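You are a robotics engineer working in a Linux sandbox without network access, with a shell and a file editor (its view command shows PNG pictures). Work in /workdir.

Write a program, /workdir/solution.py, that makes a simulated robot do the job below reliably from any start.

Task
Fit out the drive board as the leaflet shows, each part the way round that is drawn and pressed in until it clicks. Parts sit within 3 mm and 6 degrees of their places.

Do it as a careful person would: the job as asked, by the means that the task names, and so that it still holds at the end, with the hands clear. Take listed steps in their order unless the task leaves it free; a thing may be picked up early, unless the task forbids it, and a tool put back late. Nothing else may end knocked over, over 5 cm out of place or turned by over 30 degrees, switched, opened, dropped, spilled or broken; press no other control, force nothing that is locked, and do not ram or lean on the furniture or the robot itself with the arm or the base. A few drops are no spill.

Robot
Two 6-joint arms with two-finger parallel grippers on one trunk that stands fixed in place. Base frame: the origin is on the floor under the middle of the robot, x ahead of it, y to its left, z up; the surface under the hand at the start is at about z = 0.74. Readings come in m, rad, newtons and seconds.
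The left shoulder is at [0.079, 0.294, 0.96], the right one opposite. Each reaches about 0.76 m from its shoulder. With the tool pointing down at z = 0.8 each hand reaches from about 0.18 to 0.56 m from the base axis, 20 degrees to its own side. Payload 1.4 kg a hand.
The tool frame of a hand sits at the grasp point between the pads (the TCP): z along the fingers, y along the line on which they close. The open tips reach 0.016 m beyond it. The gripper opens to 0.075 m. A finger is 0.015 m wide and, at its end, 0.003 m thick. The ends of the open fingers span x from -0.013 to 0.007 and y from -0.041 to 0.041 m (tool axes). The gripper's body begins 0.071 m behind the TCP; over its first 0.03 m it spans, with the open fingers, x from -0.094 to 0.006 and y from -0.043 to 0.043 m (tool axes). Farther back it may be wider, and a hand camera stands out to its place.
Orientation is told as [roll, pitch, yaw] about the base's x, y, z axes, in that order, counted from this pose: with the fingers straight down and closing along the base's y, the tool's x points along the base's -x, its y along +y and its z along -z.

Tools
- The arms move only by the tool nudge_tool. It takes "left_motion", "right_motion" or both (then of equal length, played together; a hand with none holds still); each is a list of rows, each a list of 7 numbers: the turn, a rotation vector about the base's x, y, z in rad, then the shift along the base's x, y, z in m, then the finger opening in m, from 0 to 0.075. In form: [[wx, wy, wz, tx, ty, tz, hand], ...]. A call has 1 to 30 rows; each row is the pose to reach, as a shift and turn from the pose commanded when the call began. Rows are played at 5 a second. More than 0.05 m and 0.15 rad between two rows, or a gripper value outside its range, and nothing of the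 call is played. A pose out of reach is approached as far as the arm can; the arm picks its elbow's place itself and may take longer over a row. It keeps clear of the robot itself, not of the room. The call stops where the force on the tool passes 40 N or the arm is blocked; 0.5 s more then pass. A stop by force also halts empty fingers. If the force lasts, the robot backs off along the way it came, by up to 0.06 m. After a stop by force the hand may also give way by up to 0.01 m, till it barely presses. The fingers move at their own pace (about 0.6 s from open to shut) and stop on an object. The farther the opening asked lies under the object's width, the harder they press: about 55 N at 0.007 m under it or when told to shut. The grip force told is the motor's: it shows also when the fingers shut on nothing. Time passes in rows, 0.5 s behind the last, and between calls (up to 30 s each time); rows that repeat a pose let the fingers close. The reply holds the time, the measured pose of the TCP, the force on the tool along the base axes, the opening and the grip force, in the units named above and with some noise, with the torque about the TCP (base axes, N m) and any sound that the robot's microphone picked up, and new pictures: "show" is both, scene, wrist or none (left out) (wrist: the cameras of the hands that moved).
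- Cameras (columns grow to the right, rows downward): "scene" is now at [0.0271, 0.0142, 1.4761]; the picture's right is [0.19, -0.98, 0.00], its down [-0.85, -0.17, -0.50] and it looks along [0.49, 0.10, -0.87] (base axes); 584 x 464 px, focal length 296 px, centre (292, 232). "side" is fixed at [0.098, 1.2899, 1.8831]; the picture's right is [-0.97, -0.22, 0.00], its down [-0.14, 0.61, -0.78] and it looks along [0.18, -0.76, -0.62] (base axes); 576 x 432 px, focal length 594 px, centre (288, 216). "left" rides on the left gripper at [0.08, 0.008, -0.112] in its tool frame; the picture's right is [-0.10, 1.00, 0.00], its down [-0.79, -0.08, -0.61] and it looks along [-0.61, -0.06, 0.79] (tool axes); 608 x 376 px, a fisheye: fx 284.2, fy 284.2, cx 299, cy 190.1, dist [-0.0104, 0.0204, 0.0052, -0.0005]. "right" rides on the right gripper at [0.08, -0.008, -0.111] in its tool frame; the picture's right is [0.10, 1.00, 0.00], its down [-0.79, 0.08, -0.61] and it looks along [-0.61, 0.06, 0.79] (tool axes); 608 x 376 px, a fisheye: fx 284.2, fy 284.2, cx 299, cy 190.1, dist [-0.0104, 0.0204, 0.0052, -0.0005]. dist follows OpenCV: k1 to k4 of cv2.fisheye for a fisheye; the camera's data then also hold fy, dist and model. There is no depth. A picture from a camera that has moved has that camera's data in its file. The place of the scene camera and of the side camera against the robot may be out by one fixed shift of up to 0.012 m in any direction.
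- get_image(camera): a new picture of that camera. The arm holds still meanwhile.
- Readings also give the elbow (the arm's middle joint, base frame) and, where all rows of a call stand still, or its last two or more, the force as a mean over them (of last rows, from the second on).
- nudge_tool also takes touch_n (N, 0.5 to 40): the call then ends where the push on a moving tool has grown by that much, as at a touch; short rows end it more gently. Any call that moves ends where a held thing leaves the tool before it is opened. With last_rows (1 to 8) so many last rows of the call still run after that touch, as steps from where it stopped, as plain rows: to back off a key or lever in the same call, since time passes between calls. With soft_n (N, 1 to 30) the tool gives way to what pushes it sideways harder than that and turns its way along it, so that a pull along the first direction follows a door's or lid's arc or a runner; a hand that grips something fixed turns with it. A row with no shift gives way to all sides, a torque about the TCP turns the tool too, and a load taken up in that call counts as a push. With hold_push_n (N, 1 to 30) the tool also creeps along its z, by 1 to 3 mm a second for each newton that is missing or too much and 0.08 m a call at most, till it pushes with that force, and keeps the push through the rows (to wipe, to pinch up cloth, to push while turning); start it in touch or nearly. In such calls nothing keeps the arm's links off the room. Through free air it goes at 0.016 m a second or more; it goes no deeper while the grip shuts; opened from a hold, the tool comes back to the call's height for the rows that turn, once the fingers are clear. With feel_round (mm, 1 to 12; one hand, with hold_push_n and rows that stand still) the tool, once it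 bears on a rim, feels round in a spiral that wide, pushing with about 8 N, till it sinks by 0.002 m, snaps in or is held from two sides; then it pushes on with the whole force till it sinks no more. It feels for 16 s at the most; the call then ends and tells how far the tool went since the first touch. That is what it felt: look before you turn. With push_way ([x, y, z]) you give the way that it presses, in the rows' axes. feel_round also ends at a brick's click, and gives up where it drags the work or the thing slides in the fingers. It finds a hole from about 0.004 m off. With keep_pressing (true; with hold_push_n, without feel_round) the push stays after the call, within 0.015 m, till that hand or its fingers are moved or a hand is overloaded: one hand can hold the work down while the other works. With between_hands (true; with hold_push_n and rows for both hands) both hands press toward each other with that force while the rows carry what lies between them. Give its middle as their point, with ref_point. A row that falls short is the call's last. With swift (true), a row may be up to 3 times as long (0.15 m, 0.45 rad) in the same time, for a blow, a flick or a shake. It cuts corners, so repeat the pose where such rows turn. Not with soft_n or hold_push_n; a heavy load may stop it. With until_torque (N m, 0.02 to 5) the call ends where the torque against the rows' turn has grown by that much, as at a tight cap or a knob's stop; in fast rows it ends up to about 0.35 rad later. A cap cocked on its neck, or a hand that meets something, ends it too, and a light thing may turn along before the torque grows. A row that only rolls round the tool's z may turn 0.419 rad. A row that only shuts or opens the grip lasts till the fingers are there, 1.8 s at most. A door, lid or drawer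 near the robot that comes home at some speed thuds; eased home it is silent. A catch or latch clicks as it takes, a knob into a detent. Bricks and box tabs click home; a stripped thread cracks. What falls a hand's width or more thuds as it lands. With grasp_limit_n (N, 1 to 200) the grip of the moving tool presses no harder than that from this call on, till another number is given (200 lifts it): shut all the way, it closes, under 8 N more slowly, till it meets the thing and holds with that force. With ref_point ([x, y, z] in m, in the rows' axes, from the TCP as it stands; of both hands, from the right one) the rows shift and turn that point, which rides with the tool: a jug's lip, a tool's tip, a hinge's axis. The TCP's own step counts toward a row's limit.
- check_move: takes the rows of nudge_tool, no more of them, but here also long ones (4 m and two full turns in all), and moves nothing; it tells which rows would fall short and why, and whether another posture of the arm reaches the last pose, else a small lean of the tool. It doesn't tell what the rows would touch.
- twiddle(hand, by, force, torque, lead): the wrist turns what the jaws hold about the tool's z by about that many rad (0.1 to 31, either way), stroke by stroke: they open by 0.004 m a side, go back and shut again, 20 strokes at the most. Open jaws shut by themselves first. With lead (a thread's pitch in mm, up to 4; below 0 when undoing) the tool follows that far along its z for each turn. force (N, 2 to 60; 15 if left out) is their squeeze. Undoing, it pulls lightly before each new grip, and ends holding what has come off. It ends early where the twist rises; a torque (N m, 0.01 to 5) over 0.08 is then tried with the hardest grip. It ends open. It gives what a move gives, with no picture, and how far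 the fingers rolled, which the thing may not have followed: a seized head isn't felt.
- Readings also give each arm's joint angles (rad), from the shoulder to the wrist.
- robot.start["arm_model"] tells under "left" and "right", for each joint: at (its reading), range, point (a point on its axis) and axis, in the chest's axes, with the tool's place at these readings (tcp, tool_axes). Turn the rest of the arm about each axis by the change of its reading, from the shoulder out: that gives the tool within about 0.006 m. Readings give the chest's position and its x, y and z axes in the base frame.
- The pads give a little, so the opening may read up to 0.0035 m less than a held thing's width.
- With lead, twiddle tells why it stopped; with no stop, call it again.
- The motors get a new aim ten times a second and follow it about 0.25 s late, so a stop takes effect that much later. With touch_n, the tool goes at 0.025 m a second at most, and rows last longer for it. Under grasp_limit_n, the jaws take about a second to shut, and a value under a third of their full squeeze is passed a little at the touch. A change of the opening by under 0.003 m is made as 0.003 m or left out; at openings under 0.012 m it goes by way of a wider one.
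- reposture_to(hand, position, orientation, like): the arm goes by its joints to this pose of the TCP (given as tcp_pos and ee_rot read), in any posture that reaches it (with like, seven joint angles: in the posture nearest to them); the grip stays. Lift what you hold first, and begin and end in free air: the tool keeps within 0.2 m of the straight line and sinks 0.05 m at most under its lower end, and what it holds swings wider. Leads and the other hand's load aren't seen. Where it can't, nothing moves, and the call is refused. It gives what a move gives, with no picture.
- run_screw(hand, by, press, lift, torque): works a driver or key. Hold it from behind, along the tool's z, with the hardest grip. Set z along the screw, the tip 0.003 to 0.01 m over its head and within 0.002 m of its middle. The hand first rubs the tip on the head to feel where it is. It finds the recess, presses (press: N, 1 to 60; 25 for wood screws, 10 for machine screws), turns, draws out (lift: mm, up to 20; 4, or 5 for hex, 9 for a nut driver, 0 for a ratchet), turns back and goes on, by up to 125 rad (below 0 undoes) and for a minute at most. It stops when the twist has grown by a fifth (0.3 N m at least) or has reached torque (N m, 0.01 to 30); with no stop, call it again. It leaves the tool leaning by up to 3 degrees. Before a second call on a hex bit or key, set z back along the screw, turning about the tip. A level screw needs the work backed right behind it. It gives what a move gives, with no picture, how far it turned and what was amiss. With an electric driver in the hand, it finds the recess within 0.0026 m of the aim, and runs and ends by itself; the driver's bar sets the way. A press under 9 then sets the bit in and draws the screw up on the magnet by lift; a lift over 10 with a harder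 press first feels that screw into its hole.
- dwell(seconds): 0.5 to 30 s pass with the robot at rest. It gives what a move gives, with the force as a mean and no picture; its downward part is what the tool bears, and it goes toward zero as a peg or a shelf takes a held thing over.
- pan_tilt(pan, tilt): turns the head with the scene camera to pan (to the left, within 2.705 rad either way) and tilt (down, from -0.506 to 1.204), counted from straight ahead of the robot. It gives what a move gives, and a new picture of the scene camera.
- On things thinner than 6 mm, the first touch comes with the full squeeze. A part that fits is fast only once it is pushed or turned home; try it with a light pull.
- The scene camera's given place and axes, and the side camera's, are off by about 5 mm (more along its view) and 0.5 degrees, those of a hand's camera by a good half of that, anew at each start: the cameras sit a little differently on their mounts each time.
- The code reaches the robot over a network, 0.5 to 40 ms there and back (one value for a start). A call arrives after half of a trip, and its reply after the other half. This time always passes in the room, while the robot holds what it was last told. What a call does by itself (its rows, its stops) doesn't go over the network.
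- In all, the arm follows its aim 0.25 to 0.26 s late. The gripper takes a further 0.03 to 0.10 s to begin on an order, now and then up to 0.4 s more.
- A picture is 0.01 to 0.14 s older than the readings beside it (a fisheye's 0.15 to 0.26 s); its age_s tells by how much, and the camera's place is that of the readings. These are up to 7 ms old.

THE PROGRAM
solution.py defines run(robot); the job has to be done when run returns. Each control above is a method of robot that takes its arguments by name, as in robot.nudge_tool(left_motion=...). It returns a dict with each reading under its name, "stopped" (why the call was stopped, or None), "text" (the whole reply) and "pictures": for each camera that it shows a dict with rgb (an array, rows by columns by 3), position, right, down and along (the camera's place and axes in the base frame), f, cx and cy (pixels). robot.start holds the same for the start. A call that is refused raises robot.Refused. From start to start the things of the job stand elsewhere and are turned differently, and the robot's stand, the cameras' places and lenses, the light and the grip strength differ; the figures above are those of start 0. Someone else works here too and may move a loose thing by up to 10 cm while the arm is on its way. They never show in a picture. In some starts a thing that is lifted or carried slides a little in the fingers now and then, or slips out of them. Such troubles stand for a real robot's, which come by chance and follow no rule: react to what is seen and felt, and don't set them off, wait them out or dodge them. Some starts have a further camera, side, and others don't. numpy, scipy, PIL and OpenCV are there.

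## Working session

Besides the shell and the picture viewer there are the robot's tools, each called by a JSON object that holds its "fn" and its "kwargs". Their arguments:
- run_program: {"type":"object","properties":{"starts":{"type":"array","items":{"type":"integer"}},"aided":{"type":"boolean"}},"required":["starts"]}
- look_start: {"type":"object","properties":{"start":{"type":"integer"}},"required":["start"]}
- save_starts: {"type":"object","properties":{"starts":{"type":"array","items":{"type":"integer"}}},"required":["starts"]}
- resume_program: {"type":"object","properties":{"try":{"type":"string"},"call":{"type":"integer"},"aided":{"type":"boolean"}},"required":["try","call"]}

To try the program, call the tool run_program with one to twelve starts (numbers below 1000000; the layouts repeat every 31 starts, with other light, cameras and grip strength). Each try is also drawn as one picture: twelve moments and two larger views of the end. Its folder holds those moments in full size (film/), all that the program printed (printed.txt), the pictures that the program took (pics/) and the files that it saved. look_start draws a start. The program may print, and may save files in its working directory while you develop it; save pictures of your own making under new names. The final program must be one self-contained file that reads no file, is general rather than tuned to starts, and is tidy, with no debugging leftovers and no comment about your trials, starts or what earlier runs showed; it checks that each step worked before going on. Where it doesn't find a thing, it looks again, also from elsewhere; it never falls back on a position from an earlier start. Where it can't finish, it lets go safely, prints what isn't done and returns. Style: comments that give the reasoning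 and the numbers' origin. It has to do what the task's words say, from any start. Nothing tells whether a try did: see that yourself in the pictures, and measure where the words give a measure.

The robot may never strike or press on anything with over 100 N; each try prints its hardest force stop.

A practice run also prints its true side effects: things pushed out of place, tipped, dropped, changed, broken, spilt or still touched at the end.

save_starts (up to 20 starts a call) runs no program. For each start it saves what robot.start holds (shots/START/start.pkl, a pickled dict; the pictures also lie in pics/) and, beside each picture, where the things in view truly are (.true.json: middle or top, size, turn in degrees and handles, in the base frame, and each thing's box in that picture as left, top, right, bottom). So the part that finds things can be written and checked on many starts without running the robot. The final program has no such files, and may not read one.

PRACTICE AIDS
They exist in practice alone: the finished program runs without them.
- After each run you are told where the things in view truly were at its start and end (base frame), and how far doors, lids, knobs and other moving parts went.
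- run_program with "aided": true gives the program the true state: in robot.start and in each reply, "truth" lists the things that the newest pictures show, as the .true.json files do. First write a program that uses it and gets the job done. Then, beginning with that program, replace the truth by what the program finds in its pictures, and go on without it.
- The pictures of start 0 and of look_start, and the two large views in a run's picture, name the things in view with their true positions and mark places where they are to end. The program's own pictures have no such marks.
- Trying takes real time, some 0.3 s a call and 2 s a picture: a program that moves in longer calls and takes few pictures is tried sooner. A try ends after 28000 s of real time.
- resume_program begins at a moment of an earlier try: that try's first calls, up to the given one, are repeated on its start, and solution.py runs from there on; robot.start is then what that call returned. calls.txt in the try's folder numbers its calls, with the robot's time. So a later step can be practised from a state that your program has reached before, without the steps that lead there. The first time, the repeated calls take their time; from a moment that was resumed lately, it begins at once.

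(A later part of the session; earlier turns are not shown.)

```bash
cd /workdir && cat src/c_models.py src/d_vision.py
```

```text
# ---------------------------------------------------------------- the things of the job
# All sizes are in mm and were measured on close pictures. The board's frame has its origin in the middle of the
# circuit board's top, x to the back, y to the left. A part's frame lies under its pins, turned as the leaflet draws it.

BENCH = 0.74
BOARD_HEIGHT = 28 * MM


def finger_solids(side, rings):
    """A finger with its pad in the plane y = 0, from rings of (z, thickness, front x, back x) in the tool's frame."""
    corners = [[(x, side * y, z) for x in (front, back) for y in (0, thick)] for z, thick, front, back in rings]
    return [Solid(a + b, "finger") for a, b in zip(corners, corners[1:])]


# The fingers as the hand's own camera sees their outline.
SEEN_RINGS = [(16, 1.8, 6.5, -6.9), (-12, 6.8, 6.5, -27.3), (-50, 22.7, 6.5, -49.9)]
SEEN_FINGERS = {side: Shape(finger_solids(side, SEEN_RINGS)
                            + [box((-94, 6.5), sorted((0, 25 * side)), (-100, -50.01), "finger", edges=False)])
                for side in (1, -1)}
SEEN_PALM = Shape([box((-94, 6.5), 86, (-100, -62), "finger", edges=False)])


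def seen_hand(T, opening):
    return [(SEEN_FINGERS[side], T @ pose(p=EY * side * opening / 2)) for side in (1, -1)] + [(SEEN_PALM, T)]


def both_fingers(opening):
    return Shape([Solid(s.points / MM + EY * side * opening / 2 / MM, "finger", bool(s.edges))
                  for side in (1, -1) for s in SEEN_FINGERS[side].solids] + SEEN_PALM.solids)


def resting_poses(shape, weight_centre):
    """The poses in which a shape lies still on a level top, with the angle (rad) that it takes to tip each over."""
    hull, rests = ConvexHull(shape.corners), []
    for plane in hull.equations[np.unique(hull.equations.round(4) + 0.0, axis=0, return_index=True)[1]]:
        R = Rotation.align_vectors([-EZ], [plane[:3]])[0].as_matrix()
        points = (shape.corners - weight_centre) @ R.T
        height = -points[:, 2].min()
        foot = points[points[:, 2] < 1e-6 - height, :2]
        tip = np.arctan2(-ConvexHull(foot, qhull_options="QJ").equations[:, 2].max(), height)
        if tip > 7 * DEG:
            rests.append((pose(R, EZ * height - R @ weight_centre), tip))
    return rests


class Kind:
    """A kind of thing: its shape, the colour that gives it away, and how it may be held.

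    A grip is a block of the part, the axis (0: x, 1: y, 2: z) along which the jaws close on it, and its cost for
    plugging in: best are jaws that close across the slot, for they centre the part where it matters. A grip
    without that cost is over the pins, and only good for moving the part on the bench.
    """

    def __init__(self, name, colour, solids, weight_centre=(0, 0, 0), grips=(), either_way=False):
        self.name, self.colour, self.shape = name, colour, Shape(solids, 1.0 if grips else 2.0)
        self.grips, self.either_way = grips, either_way
        self.middle = (self.shape.corners.min(0) + self.shape.corners.max(0)) / 2
        self.radius = np.linalg.norm(self.shape.corners - self.middle, axis=1).max()
        self.weight_centre = np.array(weight_centre) * MM
        self.rests = resting_poses(self.shape, self.weight_centre) if grips else [(np.eye(4), 1.0)]
        # A part that is the same either way round looks alike on opposite sides.
        self.distinct_rests = [(T, tip) for T, tip in self.rests if not either_way or T[2, :2].sum() > -0.1]


def driver(colour, length, sink_material, height):
    sink, plate = box(20, 20, (10.6, height), sink_material), box(length, 30, (9, 10.6), colour)
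    pins = length / 2 - 6
    solids = [sink, plate, box(about(length / 2 - 3.5, 4.3), 22.4, (10.6, 10.65), "white"),
              box(about(pins, 4.9), 24, (0, 9), "black"), box(about(-pins, 4.9), 16, (0, 9), "black")]
    return Kind(colour + " driver", colour, solids, (0, 0, height / 2), [(sink, 0, 0.2), (sink, 1, 0)])


def fuse(colour):
    solids = [box(29, 8.8, (12, 30.3), colour), box(30, 10, (30.3, 34), colour)]
    solids += [box(about(x, 7.5), 1, (0, 12), "steel") for x in (-8.15, 8.15)]
    body = box(30, 10, (12, 34), colour)
    grips = [(body, 0, 2), (body, 1, 0), (box(22, 10, (0, 34), colour), 2, None)]
    return Kind(colour + " fuse", colour, solids, (0, 0, 22), grips, True)


def relay():
    body = box(28, 28, (11, 36), "grey")
    solids = [box(27.2, 27.2, (11.3, 35.8), "grey"), box(22.2, 6.2, (35.8, 35.85), "steel")]  # its edges are rounded
    solids += [box(about(x, 6.1), about(y, 0.8), (0, 11), "gold") for x in (-8.2, 8.2) for y in (-8.6, 8.6)]
    return Kind("relay", "grey", solids, (0, 0, 22), [(body, 0, 0.8), (body, 1, 0), (box(22, 18, (0, 36), "grey"), 2, None)], True)


def jumper():
    body = box(22, 14, (9.4, 26.2), "orange")
    solids = [body, box(16.2, 8, (0, 9.4), "orange"), box(14, 3, (26.2, 34), "wire", edges=False)]
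    return Kind("loop jumper", "orange", solids, (0, 0, 16), [(body, 0, 0.8), (body, 1, 0)], True)


def card():
    cover = box((-8, -0.8), 44, (24, 54), "steel")
    solids = [cover, box(1.6, 80, (8, 56), "navy"), box((0.8, 3.8), 44, (24, 54), "black"),
              box(1.6, about(-6, 57), (0, 8), "gold")]
    return Kind("processor card", "navy", solids, (-2, 0, 35), [(cover, 1, 0), (box((-8, 3.8), 44, (24, 54), "steel"), 0, 0)])


CARD, RELAY, JUMPER = card(), relay(), jumper()
RED, PURPLE = driver("red", 40, "black", 30.6), driver("purple", 34, "steel", 25.6)
BLUE, GREEN, YELLOW = fuse("blue"), fuse("green"), fuse("yellow")

STAND = Kind("card stand", "pink", [box(44, 84, (0, 5), "pink"), box(12, about(-6.4, 66), (5, 16), "pink")])
IN_STAND = pose(p=EZ * 8 * MM)
HOLDER = Kind("fuse holder", "pink", [box(184, 48, (0, 5), "pink"), box(about(69, 16), 26, (5, 15), "pink")]
              + [box(about(x, 16), 36, (5, 20), "pink") for x in (-69, -23, 23)])
TRAY = Kind("scrap tray", "red", [box(144, 94, (0, 3), "red", edges=False)]
            + [box(150, about(y, 3), (0, 28), "red") for y in (-48.5, 48.5)]
            + [box(about(x, 3), 94, (0, 28), "red") for x in (-73.5, 73.5)], either_way=True)


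class Seat:
    """A place on the board: the kind that goes there, its pose when home, and how deep the socket is."""

    def __init__(self, name, kind, x, y, z, mouth):
        self.name, self.kind, self.T, self.depth = name, kind, pose(p=np.array([x, y, z]) * MM), (mouth - z) * MM


# The leaflet's steps 2 to 7. Within a step, the places farthest from the side that the hand comes from are first.
STEPS = [
    [Seat("CPU", CARD, 74.1, 0, 1.5, 9.5)],
    [Seat(f"axis {3 - k}", RED, 18, 20 + 40 * k, 0, 5.3) for k in range(3)],
    [Seat(f"axis {4 + k}", PURPLE, 18, -20 - 40 * k, 0, 5.3) for k in range(3)],
    [Seat("fuse", kind, -55, y, 1.7, 13.7) for kind, y in ((BLUE, 48), (GREEN, 76), (YELLOW, 104))],
    [Seat("brake", RELAY, -55, -2, 1.65, 12.65), Seat("power", RELAY, -55, -50, 1.65, 12.65)],
    [Seat("stop loop", JUMPER, -55, -100, 0.3, 9.7)],
]
SEATS = [seat for step in STEPS for seat in step]


def board_shape():
    solids = [box(184, 250, (-1.6, 0), "pcb"), box(191.4, 257.4, (-28, -2.7), "steel"),
              box(about(74.1, 9.1), about(-6.07, 62.1), (0, 9.5), "white"),
              box(about(77, 12), (-117, -73), (0, 15), "black", edges=False)]
    for x, side in itertools.product((-70, 70), (1, -1)):
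        solids += [box(about(x, 22), about(138 * side, 20), (-28, -25), "steel", edges=False),
                   box(about(x, 10), about(140 * side, 10), (-25, -19), "steel", edges=False)]
    for seat in SEATS:
        x, y = seat.T[:2, 3] / MM
        if seat.kind in (RED, PURPLE):
            pins = 14 if seat.kind is RED else 11
            solids += [box(about(x + a, 9.3), about(y, w), (0, 5.3), "black") for a, w in ((pins, 28.35), (-pins, 20.35))]
        elif seat.kind is RELAY:
            solids += [box(about(x, 31.8), about(y, 31.8), (0, 12.65), "grey")]
        elif seat.kind is JUMPER:
            solids += [box(about(x, 20.8), about(y, 13), (0, 9.7), "socket"), box(about(x, 17), about(y, 9), (1, 9.75), "black")]
        elif seat.kind is not CARD:
            solids += [box(about(x, 33.7), about(y, 12.85), (0, 13.7), "grey"),
                       box(about(-81, 10.2), about(y, 20.4), (-1, 0.05), seat.kind.colour)]
    return Shape(solids, 2.0)


BOARD = board_shape()


# ---------------------------------------------------------------- pictures and fitting


def tone(rgb):
    """Log colour as (lightness, red-green, blue-green). Lightness counts less, since shade changes it."""
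    c = np.log(np.maximum(rgb, 0) + 14.0)
    return np.stack([0.2 * c.sum(-1), c[..., 0] - c[..., 1], c[..., 2] - c[..., 1]], -1)


class View:
    """One picture with its lens and the camera's pose in the world."""

    def __init__(self, picture, T=None, gain=None):
        self.raw = np.asarray(picture["rgb"], np.float32)
        self.reliable_gain, self.gain = gain is not None, np.ones(3) if gain is None else gain
        self.rgb = self.raw * np.float32(self.gain)
        self.f = np.array([picture["f"], picture.get("fy", picture["f"])])
        self.c = np.array([picture["cx"], picture["cy"]]) - 0.5
        self.k = picture.get("dist")
        self.told = pose(np.c_[picture["right"], picture["down"], picture["along"]], picture["position"])
        self.told[:3, :3] = Rotation.from_matrix(self.told[:3, :3]).as_matrix()
        self.T = self.told if T is None else T
        self.hand = []  # the gripper's own shapes, in the camera's frame

    def bend(self, angle):
        a, k = angle ** 2, self.k
        return angle * (1 + a * (k[0] + a * (k[1] + a * (k[2] + a * k[3]))))

    def pixels(self, points):
        """Pixels of points that are given in the camera's frame."""
        if self.k is None:
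            return self.c + self.f * points[..., :2] / np.maximum(points[..., 2:], 1e-6)
        r = np.hypot(points[..., :1], points[..., 1:2]) + 1e-12
        return self.c + self.f * points[..., :2] / r * self.bend(np.arctan2(r, points[..., 2:]))

    def project(self, points):
        return self.pixels((np.asarray(points, float) - self.T[:3, 3]) @ self.T[:3, :3])

    def rays(self, uv):
        xy = (np.reshape(uv, (-1, 2)) - self.c) / self.f
        if self.k is None:
            return unit(np.c_[xy, np.ones(len(xy))]) @ self.T[:3, :3].T
        r = np.linalg.norm(xy, axis=1, keepdims=True) + 1e-12
        table = np.linspace(0, 1.5, 600)
        angle = np.interp(r, self.bend(table), table)
        return np.c_[xy / r * np.sin(angle), np.cos(angle)] @ self.T[:3, :3].T

    def on_plane(self, uv, z):
        d = self.rays(uv)
        return self.T[:3, 3] + d * ((z - self.T[2, 3]) / np.minimum(d[:, 2:], -1e-3))

    def shows(self, uv, margin=3):
        """Whether pixels lie in the picture and, for a fisheye, in its lit circle (1.03 focal lengths)."""
        size = np.array(self.rgb.shape[1::-1])
        inside = ((uv > margin) & (uv < size - 1 - margin)).all(-1)
        return inside if self.k is None else inside & (np.linalg.norm(uv - self.c, axis=-1) < 1.03 * self.f[0] - margin)

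    def sample(self, uv, image=None):
        flat = np.float32(uv).reshape(-1, 2)
        count = len(flat)
        flat = np.vstack([flat, np.zeros((256 - count % 256, 2), np.float32)]).reshape(-1, 256, 2)
        out = cv2.remap(self.rgb if image is None else image, flat, None, cv2.INTER_CUBIC)
        return out.reshape(flat.shape[0] * 256, -1)[:count].reshape(*np.shape(uv)[:-1], -1)

    def with_hand(self, scene):
        return list(scene) + [(shape, self.T @ T) for shape, T in self.hand]


def painted(material, normal):
    """Expected colours of faces in each of their looks, between those of a side and those of a top."""
    up = np.clip(normal[..., 2:, None], 0, 1)
    return LOOKS[2 * material] * (1 - up) + LOOKS[2 * material + 1] * up


class Edges:
    """Where a shape's visible edges may lie in a picture: a few candidates on the normal of each edge point."""

    def __init__(self, view, shape, T, others, reach):
        self.view = view
        points, ways = carry(T, shape.edge_points), shape.edge_ways @ T[:3, :3].T
        uv = view.project(points)
        along = view.project(points + 0.2 * MM * ways) - uv
        keep = np.flatnonzero(view.shows(uv, 4) & (np.linalg.norm(along, axis=1) > 0.03))
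        uv, across = uv[keep], unit(along[keep])[:, ::-1] * [1, -1]
        # Rays to both sides tell what an edge parts. Edges with another within 1.6 px blur into it and are left out.
        probes = uv[:, None] + across[:, None] * np.array([-1.6, -0.15, 0.15, 1.6])[:, None]
        hits = cast(view.with_hand([(shape, T)] + list(others)), view.T[:3, 3], view.rays(probes))
        depth, thing, solid, material, normal = (h.reshape(len(keep), 4, *h.shape[1:]) for h in hits)
        alike = (material[:, 1:] == material[:, :-1]) & (np.abs(np.diff(normal, axis=1)).sum(-1) < 0.3)
        distance = np.linalg.norm(points[keep] - view.T[:3, 3], axis=1)[:, None]
        own = (thing == 0) & (solid == shape.edge_solid[keep, None]) & (np.abs(depth - distance) < 0.012 * distance)
        hidden = (depth[:, 1:3] < 0.988 * distance).any(1)
        good = alike[:, 0] & alike[:, 2] & ~alike[:, 1] & own[:, 1:3].any(1) & ~hidden
        self.index = keep[good]
        self.points, self.uv, self.across = shape.edge_points[self.index], uv[good], across[good]
        material, normal = material[good, 1:3], normal[good, 1:3]
        self.crease = material[:, 0] == material[:, 1]
        self.offset, self.worth = self.search(material, tone(painted(material, normal)), reach)

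    def search(self, material, expected, reach, most=3):
        if not len(self.uv):
            return np.zeros((2, 0, most))
        s = np.arange(-reach - 2, reach + 2.1, 0.5)
        line = self.uv[:, None] + self.across[:, None] * s[:, None]
        side = self.across[:, None, ::-1] * [0.8, -0.8]
        profile = self.view.sample(np.stack([line - side, line, line + side])).mean(0)
        step = np.linalg.norm(profile[:, 5:-3] - profile[:, 3:-5], axis=-1)
        low = np.linalg.norm(profile[:, 4:-4] - profile[:, 2:-6], axis=-1)
        high = np.linalg.norm(profile[:, 6:-2] - profile[:, 4:-4], axis=-1)
        peak = (step >= low) & (step > high)
        offset = s[4:-4] + 0.25 * (low - high) / np.minimum(low + high - 2 * step, -1e-6) * peak
        # An edge counts by its contrast and by how much more each side looks like its own face than the other side does.
        sides = tone(np.stack([profile[:, 1:-7], profile[:, 7:-1]]))
        misses = sides[:, None, None] - np.float32(expected).transpose(1, 2, 0, 3)[None, :, :, :, None]
        miss = (np.sqrt(np.einsum("...k,...k", misses, misses)) + 0.2 * (1 - LOOK_ODDS)[:, None, None]).min(2)
        known = (material >= 0).T[:, :, None]
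        better = (known[0] * (miss[1, 0] - miss[0, 0]) + known[1] * (miss[0, 1] - miss[1, 1])) / known.sum(0)
        worst = np.maximum(known[0] * miss[0, 0], known[1] * miss[1, 1])
        order = np.where(self.crease[:, None], 0.4, 1 / (1 + np.exp(-np.clip(better / 0.05, -20, 20))))
        worth = peak * step ** 2 / (step ** 2 + 14 ** 2) * order / (1 + (worst / 0.6) ** 4)
        best = np.argsort(-worth / (1 + (offset / (reach + 1)) ** 2), axis=1)[:, :most]
        return np.take_along_axis(offset, best, 1), np.take_along_axis(worth, best, 1)

    def travel(self, T):
        """How far (px) the edge points have moved along their normals with the shape at pose T."""
        return ((self.view.project(carry(T, self.points)) - self.uv) * self.across).sum(1)

    def match(self, T, spread):
        """For each edge point the way (px) to its likeliest candidate, and that candidate's weight."""
        miss = self.offset - self.travel(T)[:, None]
        weight = self.worth / (1 + (miss / spread) ** 2) ** 2
        best = weight.argmax(1)[:, None]
        return np.take_along_axis(miss, best, 1)[:, 0], np.take_along_axis(weight, best, 1)[:, 0]


class Fit:
    """A fitted pose, the share of visible edge points that found their edge, their number, and the pose's information."""

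    def __init__(self, T, share, count, information):
        self.T, self.share, self.count, self.information = T, share, count, information


def stiffness(turns, shifts, R=np.eye(3)):
    """Information matrix of a pose that is known to these deviations (degrees, mm) along the axes of R."""
    frame = np.kron(np.eye(2), R[:3, :3])
    deviation = np.r_[np.broadcast_to(turns, 3) * DEG, np.broadcast_to(shifts, 3) * MM]
    return frame @ np.diag(deviation ** -2.0) @ frame.T


def fit_edges(views, shape, T, prior, others=(), reaches=(6, 3), anchor=None):
    """Move a shape till its edges lie on those in the pictures; the prior holds it toward the anchor."""
    anchor = T if anchor is None else anchor
    for reach in reaches:
        found = [Edges(view, shape, T, others, reach) for view in views]
        slopes = [np.stack([e.travel(twisted(T, 1e-4 * d)) for d in np.eye(6)], 1) / 1e-4 for e in found]
        J = np.vstack(slopes)
        for spread in np.geomspace(reach, 0.7, 8):
            miss, weight = np.hstack([e.match(T, spread) for e in found])
            # Neighbouring points share their errors, so each is taken as good to about a pixel only.
            information = J.T @ (J * weight[:, None])
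            step = np.linalg.solve(information + prior, J.T @ (weight * miss) + prior @ twist_between(T, anchor))
            T = twisted(T, step)
    weight = np.hstack([e.match(T, 1.0)[1] for e in found])
    sharp = ~np.hstack([e.crease for e in found])
    return Fit(T, weight[sharp].sum() / max(sharp.sum(), 8), int(sharp.sum()), information)


def usual_colour(colours):
    """The commonest colour among samples, by a mean shift from their median."""
    tones = tone(colours)
    middle = np.median(tones, 0)
    for width in (0.25, 0.18, 0.12, 0.09, 0.07, 0.07):
        weight = np.exp(-0.5 * (((tones - middle) / [2, 1, 1] / width) ** 2).sum(1)) + 1e-12
        middle = weight @ tones / weight.sum()
    return weight @ colours / weight.sum()


def tone_scale(face, colour):
    """The matrix that turns a miss in tone from a face's colour into deviations.

    Gloss and the camera's saturation change a colour's strength by a quarter, its hue much less. Dark faces are noisy,
    and light differs most on metal and on sides. The mat is the colour that pictures are balanced on.
    """
    _, a, b = tone(colour)
    strength, noise = np.hypot(a, b), 2.5 / (colour.mean() + 14)
    light = 0.2 if MATERIALS[face // 2] in ("steel", "gold", "black", "finger") or face % 2 == 0 else 0.16
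    spread = (light, 0.06, 0.04) if face <= MAT_FACE else (light, 0.035 + noise + 0.27 * strength, 0.035 + noise + 0.08 * strength)
    c, s = unit(np.array([a + 1e-6, b]))
    return np.array([[1, 0, 0], [0, c, s], [0, -s, c]]) / np.array(spread)[:, None]


LOOK_TONES = np.float32(tone(LOOKS))
LOOK_SCALES = np.float32([[tone_scale(face, colour) for colour in looks] for face, looks in enumerate(LOOKS)])


def likeness(tones, face):
    """How much (0 to 1) some tones look like a face."""
    misses = [(tones - usual) @ scale.T for usual, scale in zip(LOOK_TONES[face], LOOK_SCALES[face])]
    return np.maximum.reduce([odds * np.exp(-0.5 * np.einsum("...k,...k", m, m)) for odds, m in zip(LOOK_ODDS, misses)])


def ordinariness(tones, faces):
    """How much pixels look like the mat, lit or in shade, or like whatever else is known to be there."""
    result = np.maximum(likeness(tones, MAT_FACE), likeness(tones, MAT_SHADE))
    for face in np.unique(faces[faces > MAT_FACE]):
        where = faces == face
        result[where] = np.maximum(result[where], likeness(tones[where], face))
    return result


def faces_of(hits):
    return np.where(hits[3] >= 0, 2 * hits[3] + (hits[4][:, 2] > 0.5), -1)


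class Patch:
    """A square piece of a picture round a point, for laying drawings of a shape over it at every shift up to a reach."""

    def __init__(self, view, point, radius, reach, others=(), size=22):
        self.view, self.point = view, point
        distance = np.linalg.norm(point - view.T[:3, 3])
        per_metre = view.f[0] / distance * (1.15 if view.k is not None else 1.35)
        self.stride = max(1.0, radius * per_metre / size)
        inner, self.play = (int(r * per_metre / self.stride) + 1 for r in (radius, reach))
        steps = np.arange(-inner - self.play, inner + self.play + 1) * self.stride
        self.centre = view.project(point)
        uv = self.centre + np.stack(np.meshgrid(steps, steps), -1)
        self.tones = tone(view.sample(uv, cv2.GaussianBlur(view.rgb, (0, 0), 0.3 * self.stride)))
        self.rays = view.rays(uv[self.play:-self.play, self.play:-self.play])
        self.side = 2 * inner + 1
        hits = cast(view.with_hand(others), view.T[:3, 3], view.rays(uv))
        behind = faces_of(hits).reshape(uv.shape[:2])
        self.open = view.shows(uv, 1) & (hits[0].reshape(uv.shape[:2]) > distance - 0.3 * radius)
        self.without, self.evidence = ordinariness(self.tones, behind), {}

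    def best(self, shape, T):
        """The best shift for a shape at a pose: the evidence for it there (log odds times pixels), and its pixel."""
        faces = faces_of(cast([(shape, T)], self.view.T[:3, 3], self.rays)).reshape(self.side, self.side)
        total = np.zeros((2 * self.play + 1,) * 2, np.float32)
        for face in np.unique(faces[faces >= 0]):
            if face not in self.evidence:
                odds = (likeness(self.tones, face) + 0.04) / (self.without + 0.1)
                self.evidence[face] = np.float32(np.log(odds) * self.open)
            total += cv2.matchTemplate(self.evidence[face], np.float32(faces == face), cv2.TM_CCORR)
        _, score, _, at = cv2.minMaxLoc(total)
        return score / max((faces >= 0).sum(), 1), score * self.stride ** 2, self.centre + (np.array(at) - self.play) * self.stride

    def slide(self, shape, T):
        """As best, but with the pose slid level to where it fits."""
        mean, score, pixel = self.best(shape, T)
        return mean, score, shifted(T, self.view.on_plane(pixel, self.point[2])[0] - self.point)

    def preference(self, shape, A, B):
        """How much better pose A explains the colours than pose B, where both cover the picture."""
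        inner = np.s_[self.play:-self.play, self.play:-self.play]
        hits = [cast([(shape, T)], self.view.T[:3, 3], self.rays) for T in (A, B)]
        misses = [((tone(painted(h[3], h[4])[:, 0]) - self.tones[inner].reshape(-1, 3)) ** 2).sum(1) for h in hits]
        both = (hits[0][3] >= 0) & (hits[1][3] >= 0) & self.open[inner].ravel()
        return (misses[1] - misses[0])[both].sum() * self.stride ** 2
```

```bash
cd /workdir && cat src/e_arm.py src/h_travel.py
```

```text
# ---------------------------------------------------------------- the arms
# Lengths and joint ranges are those of robot.start["arm_model"]. Joints are counted here as: swing of the arm's
# plane, shoulder, elbow, wrist pitch, wrist yaw and roll.

SIDES = dict(left=1, right=-1)
DOWN = np.diag([-1.0, 1.0, -1.0])
UPPER_ARM, FOREARM, FOREARM_BEND = 0.264, np.hypot(0.245, 0.06), np.arctan2(0.06, 0.245)
LINKS = np.array([(0, 0, 0), (0.02, 0, 0), (0, 0, UPPER_ARM), (0.245, 0, 0.06), (0, 0, -0.074), (0, 0, 0)])
AXES = np.array([EZ, EY, EY, EY, EX, EZ])
ZEROS = np.array([0, 0, np.pi / 2, np.pi / 2, 0, 0])
WRIST_TO_TOOL = pose(DOWN, (-0.044, 0, -0.1663))
LOWEST = np.array([-2.58, -1.535, FOREARM_BEND, -1.535, -1.535, -2.059])
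HIGHEST = np.array([2.58, 2.059, 3.054, 1.535, 1.535, 2.059])
# Rough masses (kg) and their places in each link. They only give the pattern of the sag, whose size is fitted.
MASSES = np.array([0, 1.24, 0.85, 0.46, 0.35, 0.6])
MASS_PLACES = np.array([(0, 0, 0), (0, 0, 0.13), (0.12, 0, 0.055), (0.02, 0, -0.05), (0, 0, -0.03), (0, 0, -0.085)])
# Torque per angle (N m / rad) by which a joint is held off its aim, from the readings while pressing on the board.
JOINT_STIFFNESS = np.array([370, 370, 370, 12, 12, 12])
CLICK_FORCES = (15, 21, 26, 29, 29)  # N; push fits take 6 to 30 N, and the robot stops by itself at 40 N
WIDEST = 0.075


def shoulder(side):
    return np.array([0.06, 0.3 * side, 0.96])


def aimed(heading, lean):
    """The tool's axes with the fingers leaning from straight down toward the heading, camera underneath."""
    return turn(EZ * heading) @ turn(-EY * lean) @ DOWN


def attitudes(headings, leans, rolls=(0,)):
    """The same for all pairings of some angles (degrees), and rolled about the fingers."""
    return np.array([aimed(h * DEG, a * DEG) @ turn(EZ * r * DEG) for h, a, r in itertools.product(headings, leans, rolls)])


def outward(side, point):
    """The turn that points the base's x from a shoulder toward a point."""
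    x, y, _ = point - shoulder(side)
    return turn(EZ * np.arctan2(y, x))


def link_frames(side, q):
    frames = [pose(p=shoulder(side))]
    for link, axis, angle in zip(LINKS, AXES, q - ZEROS):
        frames.append(frames[-1] @ pose(turn(axis * angle), link))
    return np.array(frames[1:] + [frames[-1] @ WRIST_TO_TOOL])


def joints_for(side, T):
    """Joint angles for a tool pose or a stack of them. Beyond its reach the elbow comes out straight."""
    wrist = T @ inverse(WRIST_TO_TOOL)
    x, y, z = np.moveaxis(wrist[..., :3, 3] - shoulder(side), -1, 0)
    swing = np.arctan2(y, x)
    c, s = np.cos(swing)[..., None], np.sin(swing)[..., None]
    out, across = c * wrist[..., 0, :] + s * wrist[..., 1, :], c * wrist[..., 1, :] - s * wrist[..., 0, :]
    pitch = np.arctan2(out[..., 2], wrist[..., 2, 2])
    r, z = np.hypot(x, y) - 0.02 + 0.074 * np.sin(pitch), z + 0.074 * np.cos(pitch)
    bend = np.arccos(np.clip((r * r + z * z - UPPER_ARM ** 2 - FOREARM ** 2) / (2 * UPPER_ARM * FOREARM), -1, 1))
    lift = np.arctan2(r, z) - np.arctan2(FOREARM * np.sin(bend), UPPER_ARM + FOREARM * np.cos(bend))
    elbow = bend + FOREARM_BEND
    return np.stack([swing, lift, elbow, pitch + np.pi - lift - elbow,
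                     np.arcsin(np.clip(-across[..., 2], -1, 1)), np.arctan2(across[..., 0], across[..., 1])], -1)


def slack(q):
    """How far (rad) a posture is from the nearest joint stop. The elbow counts from 0.3 rad short of straight."""
    return np.minimum(q - LOWEST - [0, 0, 0.3, 0, 0, 0], HIGHEST - q).min(-1)


class Errors:
    """How one arm's true tool pose differs from its readings, learnt from its camera's views of the board.

    Each joint has an offset, a sag under its load, play that the load takes up, and a scale error. The arm's foot may
    be shifted, and the tool a little shifted and turned on the wrist.
    """

    USUAL = np.r_[np.zeros(6), 0, 0.0005, 0.0005, 0.0045, 0.0125, 0, np.zeros(21)]
    SPREAD = np.r_[0.02, 0.02, 0.02, 0.04, 0.04, 0.04, 1e-6, 0.001, 0.001, 0.004, 0.006, 0.006, np.full(6, 0.003),
                   np.full(6, 0.003), 0.008, 0.008, 0.003, np.full(3, 0.005), np.full(3, 0.0007)]
    # What the model leaves unexplained, from one posture to the next.
    SCATTER = np.diag(np.r_[np.full(3, 0.15 * DEG), np.full(3, 0.5 * MM)] ** 2)

    def __init__(self, side):
        self.side, self.values, self.sights = side, self.USUAL.copy(), []
        self.covariance = np.diag(self.SPREAD ** 2)

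    def posture(self, reading):
        """The joint angles of a reading, and what each of a joint's four errors is multiplied with there."""
        q = joints_for(self.side, reading)
        frames = link_frames(self.side, q)[:6]
        places = np.array([carry(F, p) for F, p in zip(frames, MASS_PLACES)])
        loads = np.array([np.cross(-9.81 * MASSES[j:] @ (places[j:] - F[:3, 3]), EZ) @ F[:3, :3] @ AXES[j]
                          for j, F in enumerate(frames)])
        return q, np.array([np.ones(6), loads, np.tanh(loads / 0.1), q - [0, 0.7, 1.6, 0.3, 0, 0]])

    def predict(self, q, factors):
        """The true tool pose, and its twist for a change of each value."""
        frames = link_frames(self.side, q + (self.values[:24].reshape(4, 6) * factors).sum(0))
        T = frames[6] @ pose(turn(self.values[27:30]), self.values[30:])
        axes = np.einsum("jab,jb->ja", frames[:6, :3, :3], AXES)
        by_joint = np.c_[axes, np.cross(axes, T[:3, 3] - frames[:6, :3, 3])].T
        slopes = np.hstack([by_joint * f for f in factors] + [np.eye(6)[:, 3:], np.kron(np.eye(2), T[:3, :3])])
        return shifted(T, self.values[24:27]), slopes

    def true(self, reading):
        return self.predict(*self.posture(reading))[0]

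    def doubt(self, reading):
        slopes = self.predict(*self.posture(reading))[1]
        return slopes @ self.covariance @ slopes.T + self.SCATTER

    def reading_for(self, T):
        reading = T
        for _ in range(3):
            reading = twisted(reading, twist_between(self.true(reading), T))
        return reading

    def learn(self, reading, T, covariance):
        """Take in one more measured tool pose and fit the values again; sights that don't agree count less."""
        self.sights.append((*self.posture(reading), T, np.linalg.inv(covariance + self.SCATTER)))
        for attempt in range(3):
            normal, pull = np.diag(self.SPREAD ** -2.0), (self.USUAL - self.values) / self.SPREAD ** 2
            for q, factors, seen, weight in self.sights:
                predicted, slopes = self.predict(q, factors)
                miss = twist_between(predicted, seen)
                weight = weight / (1 + (attempt > 0) * miss @ weight @ miss / 25)
                normal, pull = normal + slopes.T @ weight @ slopes, pull + slopes.T @ weight @ miss
            self.covariance = np.linalg.inv(normal)
            self.values = self.values + self.covariance @ pull


class Trouble(Exception):
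    """A step didn't go as planned; the caller looks again and tries anew."""


def between(A, B, step=0.04):
    """Poses from A to B in steps that a row may take."""
    twist = twist_between(A, B)
    count = int(max(np.linalg.norm(twist[3:]) / step, np.linalg.norm(twist[:3]) / (3 * step))) + 1
    return [twisted(A, twist * (k + 1) / count) for k in range(count)]


class Arm:
    """One arm. Poses that come in and go out are true ones; readings stay inside."""

    def __init__(self, robot, name):
        self.robot, self.name, self.side = robot, name, SIDES[name]
        self.errors, self.other = Errors(self.side), None
        self.jaws, self.gain, self.clicked = WIDEST, None, False
        self.local = np.zeros(6)  # what the newest picture adds to the learnt errors; good near this posture only
        # The thing in the jaws, the tool's pose in that thing's frame, the width held, and the planned hold's number.
        self.load = self.hold = self.width = self.meant = None
        self.take(robot.start)
        self.aim = self.reading  # the reading that the present command would lead to in free air
        self.mount = inverse(self.reading) @ View(robot.start["pictures"][name]).told

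    def take(self, reply):
        self.reply = reply
        R = Rotation.from_euler("xyz", reply[self.name + "_ee_rot"]).as_matrix() @ DOWN
        self.reading = pose(R, reply[self.name + "_tcp_pos"])
        self.opening = reply[self.name + "_width"]

    @property
    def T(self):
        return twisted(self.errors.true(self.reading), self.local)

    @property
    def load_pose(self):
        return self.T @ inverse(self.hold)

    @property
    def has_lost_load(self):
        return self.opening < self.width - 4 * MM

    def reading_for(self, T):
        return self.errors.reading_for(twisted(T, -self.local))

    def ease(self, tools):
        """The slack of the posture for each of some true poses. The joints' stops are at their readings."""
        return slack(joints_for(self.side, pose(p=-self.errors.values[24:27]) @ tools) - self.errors.values[:6])

    def play(self, aims, jaws=None, **options):
        self.jaws = self.jaws if jaws is None else float(np.clip(jaws, 0, WIDEST))
        rows = [[*map(float, twist_between(self.aim, T)), self.jaws] for T in aims]
        reply = self.robot.nudge_tool(**{self.name + "_motion": rows}, **options)
        self.take(reply)
        self.other.take(reply)
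        self.clicked |= "snap" in str(reply.get("heard"))
        self.aim = self.reading if self.reply["stopped"] else aims[-1]

    def wait(self, rows=1, jaws=None, **options):
        self.play([self.aim] * rows, jaws, **options)

    def follow(self, readings, jaws=None):
        """Go through poses in free air. Counting the rows from the last reading takes out the arm's droop."""
        while len(readings):
            self.aim = self.reading
            readings = between(self.aim, readings[0], 0.045) + readings[1:]
            angles = np.array([gap(self.aim, T)[1] for T in readings[:30]])
            count = (np.cumsum(angles > 1.6) == 0).sum()
            self.play(readings[:count], jaws)
            distance, angle = gap(self.reading, readings[count - 1])
            if self.reply["stopped"] or distance > 0.025 or angle > 0.12:
                raise Trouble(f"the {self.name} arm fell short of its way")
            readings = readings[count:]

    def go(self, T, step=0.04, within=0.01, jaws=None):
        """A straight move in free air. Corrections go 0.7 of the way only, as joints that break loose overshoot."""
        target = self.reading_for(T)
        self.follow(between(self.reading, target, step), jaws)
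        for _ in range(3):
            distance, angle = gap(self.reading, target)
            if distance > within or angle > 12 * within:
                self.follow([twisted(self.reading, 0.7 * twist_between(self.reading, target))])

    def back_off(self, way, step=0.015):
        """A straight move out of a contact, where the arm may lag behind its command."""
        self.play(between(self.aim, shifted(self.reading, way), step))

    def bearing(self, reading, point, force):
        """The aim at which the arm, held at that reading, pushes straight down through a point of the tool's frame.

        The wrist is thirty times softer than the big joints, so an aim straight below would wind it up and tilt the
        part. Each joint is instead aimed ahead by its share of the load.
        """
        q = joints_for(self.side, reading)
        frames = link_frames(self.side, q)[:6]
        levers = np.cross(np.einsum("jab,jb->ja", frames[:, :3, :3], AXES), carry(reading, point) - frames[:, :3, 3])
        return link_frames(self.side, q - force * levers[:, 2] / JOINT_STIFFNESS)[6]

    def press(self, home, point):
        """Push toward a pose, harder step by step, till something clicks; then ease off."""
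        home, force = self.reading_for(home), 0
        for most in CLICK_FORCES:
            here = shifted(home, EZ * (self.reading[2, 3] - 2 * MM - home[2, 3]))
            ramp = [self.bearing(here, point, f) for f in np.arange(most, force - 1, -3)[::-1]]
            self.play(between(self.aim, ramp[0], 0.01) + ramp[1:] + ramp[-1:] * 2)
            force = most
            if self.clicked or self.reply["stopped"]:
                break
        rest = home if self.clicked else shifted(home, EZ * max(self.reading[2, 3] + 3 * MM - home[2, 3], 0))
        self.play(between(self.aim, rest, 0.015))

    def picture(self):
        """A view from the hand's camera. One row of rest first, as the picture is 0.26 s older than the readings."""
        self.wait(show="wrist")
        view = View(self.reply["pictures"][self.name], gain=self.gain)
        view.reading, view.opening = self.reading, self.opening
        self.place(view)
        return view

    def place(self, view):
        view.T = twisted(self.errors.true(view.reading), self.local) @ self.mount
        view.hand = seen_hand(inverse(self.mount), view.opening)

    def fit_mount(self, views):
        """The camera sits a few millimetres off its given place. Its own open fingers show where."""
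        for view in views:
            view.T, view.hand = self.mount, []
        fingers = both_fingers(views[0].opening)
        self.mount = inverse(fit_edges(views, fingers, np.eye(4), stiffness(0.05, 3), (), (12, 6, 3)).T) @ self.mount


# ---------------------------------------------------------------- getting about


def raised(arm, T, height):
    """The pose lifted to at least that height, and drawn toward the shoulder as far as the reach demands."""
    if T[2, 3] >= height:
        return T
    T = shifted(T, EZ * (height - T[2, 3]))
    for _ in range(15):
        if arm.ease(T) > 0:
            return T
        T = shifted(T, 0.01 * unit((shoulder(arm.side) - T[:3, 3]) * [1, 1, 0]))
    return None


def swing_between(side, A, B):
    """Readings from A to B with all joints turning evenly, in steps that a row may take."""
    a, b = joints_for(side, A), joints_for(side, B)
    fine = [link_frames(side, a + f * (b - a))[6] for f in np.linspace(0, 1, 80)]
    way = [A]
    for T, ahead in zip(fine[1:], fine[2:]):
        distance, angle = gap(way[-1], ahead)
        if distance > 0.04 or angle > 0.13:
            way.append(T)
    return way[1:] + [B]


def is_free(relief, arm, T, hand):
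    balls = arm_points(arm.side, joints_for(arm.side, T))
    return relief.room(carry(T, hand), 14) > 0.012 and relief.room(balls[balls[:, 0] > 0.2], 45) > 0.045


def keeps_apart(arm, T, hand, other, margin=0.0):
    """Whether the arm at a pose stays clear of the other arm at a pose of its own."""
    balls = [arm_points(a.side, joints_for(a.side, P)) for a, P in ((arm, T), (arm.other, other))]
    return (cdist(*balls).min() > 0.12 + margin and cdist(carry(T, hand), balls[1]).min() > 0.065 + margin
            and hand_clearance(carry(inverse(other) @ T, hand), arm.other.opening) > 0.015 + margin)


def travel(arm, T, relief, jaws=None):
    """Up, across and down to a pose, at the least height that clears everything. The jaws move once the hand is up."""
    hand = [*hand_points(arm.opening), *hand_points(arm.opening if jaws is None else jaws)]
    if arm.load:
        hand.append(carry(inverse(arm.hold), surface_points(arm.load.kind.shape.solids, 10)))
    hand, here, other = np.vstack(hand), arm.T, arm.other.T
    for height in BENCH + np.array([0.05, 0.08, 0.11, 0.14, 0.18, 0.23, 0.3]):
        A, B = raised(arm, here, height), raised(arm, T, height)
        if A is None or B is None:
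            continue
        start, end = arm.reading if A is here else arm.reading_for(A), arm.errors.reading_for(B)
        across = swing_between(arm.side, start, end)
        if all(is_free(relief, arm, P, hand) and keeps_apart(arm, P, hand, other) for P in [A, *map(arm.errors.true, across)]):
            arm.local = np.zeros(6)
            up = [] if A is here else between(arm.reading, start)
            down = [] if B is T else between(end, arm.reading_for(T), 0.03)
            if jaws is not None:
                arm.follow(up)
                up = []
            arm.follow(up + across + down, jaws)
            return
    raise Trouble(f"there is no free way for the {arm.name} arm")


def parking(side):
    return pose(aimed(0.6 * side, 0), (0.27, 0.46 * side, 1.0))


LOOKING = attitudes(range(-135, 136, 15), range(-20, 71, 10), (0, 45, -45, 90, -90))
# Places in the camera's frame that lie in the upper half of its picture, clear of the fingers, and a cost for each.
SIGHTS, SIGHT_COSTS = (np.array(column) for column in zip(*[
    (distance * unit(np.array([right, -up, 1])), cost) for distance in (0.18, 0.22, 0.26, 0.3, 0.35)
    for right, up, cost in ((0, 0.21, 0), (0, 0.42, 0.3), (0.4, 0.25, 0.5), (-0.4, 0.25, 0.5))]))


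def from_side(heading, slope, distance):
    """A wish for a camera that looks toward a heading, at a slope from straight down (degrees), from that far."""
    eye = -distance * aimed(heading * DEG, slope * DEG)[:, 2]
    return lambda offsets: np.linalg.norm(offsets - eye, axis=1) / 0.05


def viewpoint(arm, points, wish, relief, scene, rivals):
    """The best tool pose for seeing some points past a scene, clear of the other arm at each of its rival poses.

    The wish gives the cost of camera places, counted from the points' middle. The hand stays higher than the
    tallest loose thing, the card in its stand, in case that has been moved.
    """
    middle, hand = points.mean(0), np.vstack(hand_points(WIDEST))
    tools = poses(LOOKING[:, None], middle - carry(arm.mount, SIGHTS) @ LOOKING.transpose(0, 2, 1))
    eyes, ease = (tools @ arm.mount)[:, :3, 3], arm.ease(tools)
    cost = wish(eyes - middle) + np.tile(SIGHT_COSTS, len(LOOKING)) + np.abs(tools[:, 2, 1]) + np.exp(-np.abs(ease) / 0.2)
    order = np.flatnonzero(ease > 0.12)
    rough = carry_all(tools[order], hand[::9])
    free = (relief.room(rough, 18) > 0.02) & (rough[..., 2].min(1) > BENCH + 0.08)
    for other in rivals:
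        free[free] = hand_clearance(carry(inverse(other), rough[free]), arm.other.opening) > 0.035
    best, least = None, np.inf
    for k in sorted(order[free], key=cost.__getitem__)[:400]:
        if cost[k] >= least:
            break
        to = points - eyes[k]
        total = cost[k] + 5 * (cast(scene, eyes[k], unit(to))[0] < np.linalg.norm(to, axis=1)).mean()
        if total < least and is_free(relief, arm, shifted(tools[k], -0.01 * EZ), hand):
            if all(keeps_apart(arm, tools[k], hand, other, 0.015) for other in rivals):
                best, least = tools[k], total
    if best is None:
        raise Trouble(f"the {arm.name} hand finds no place to look from")
    return best
```

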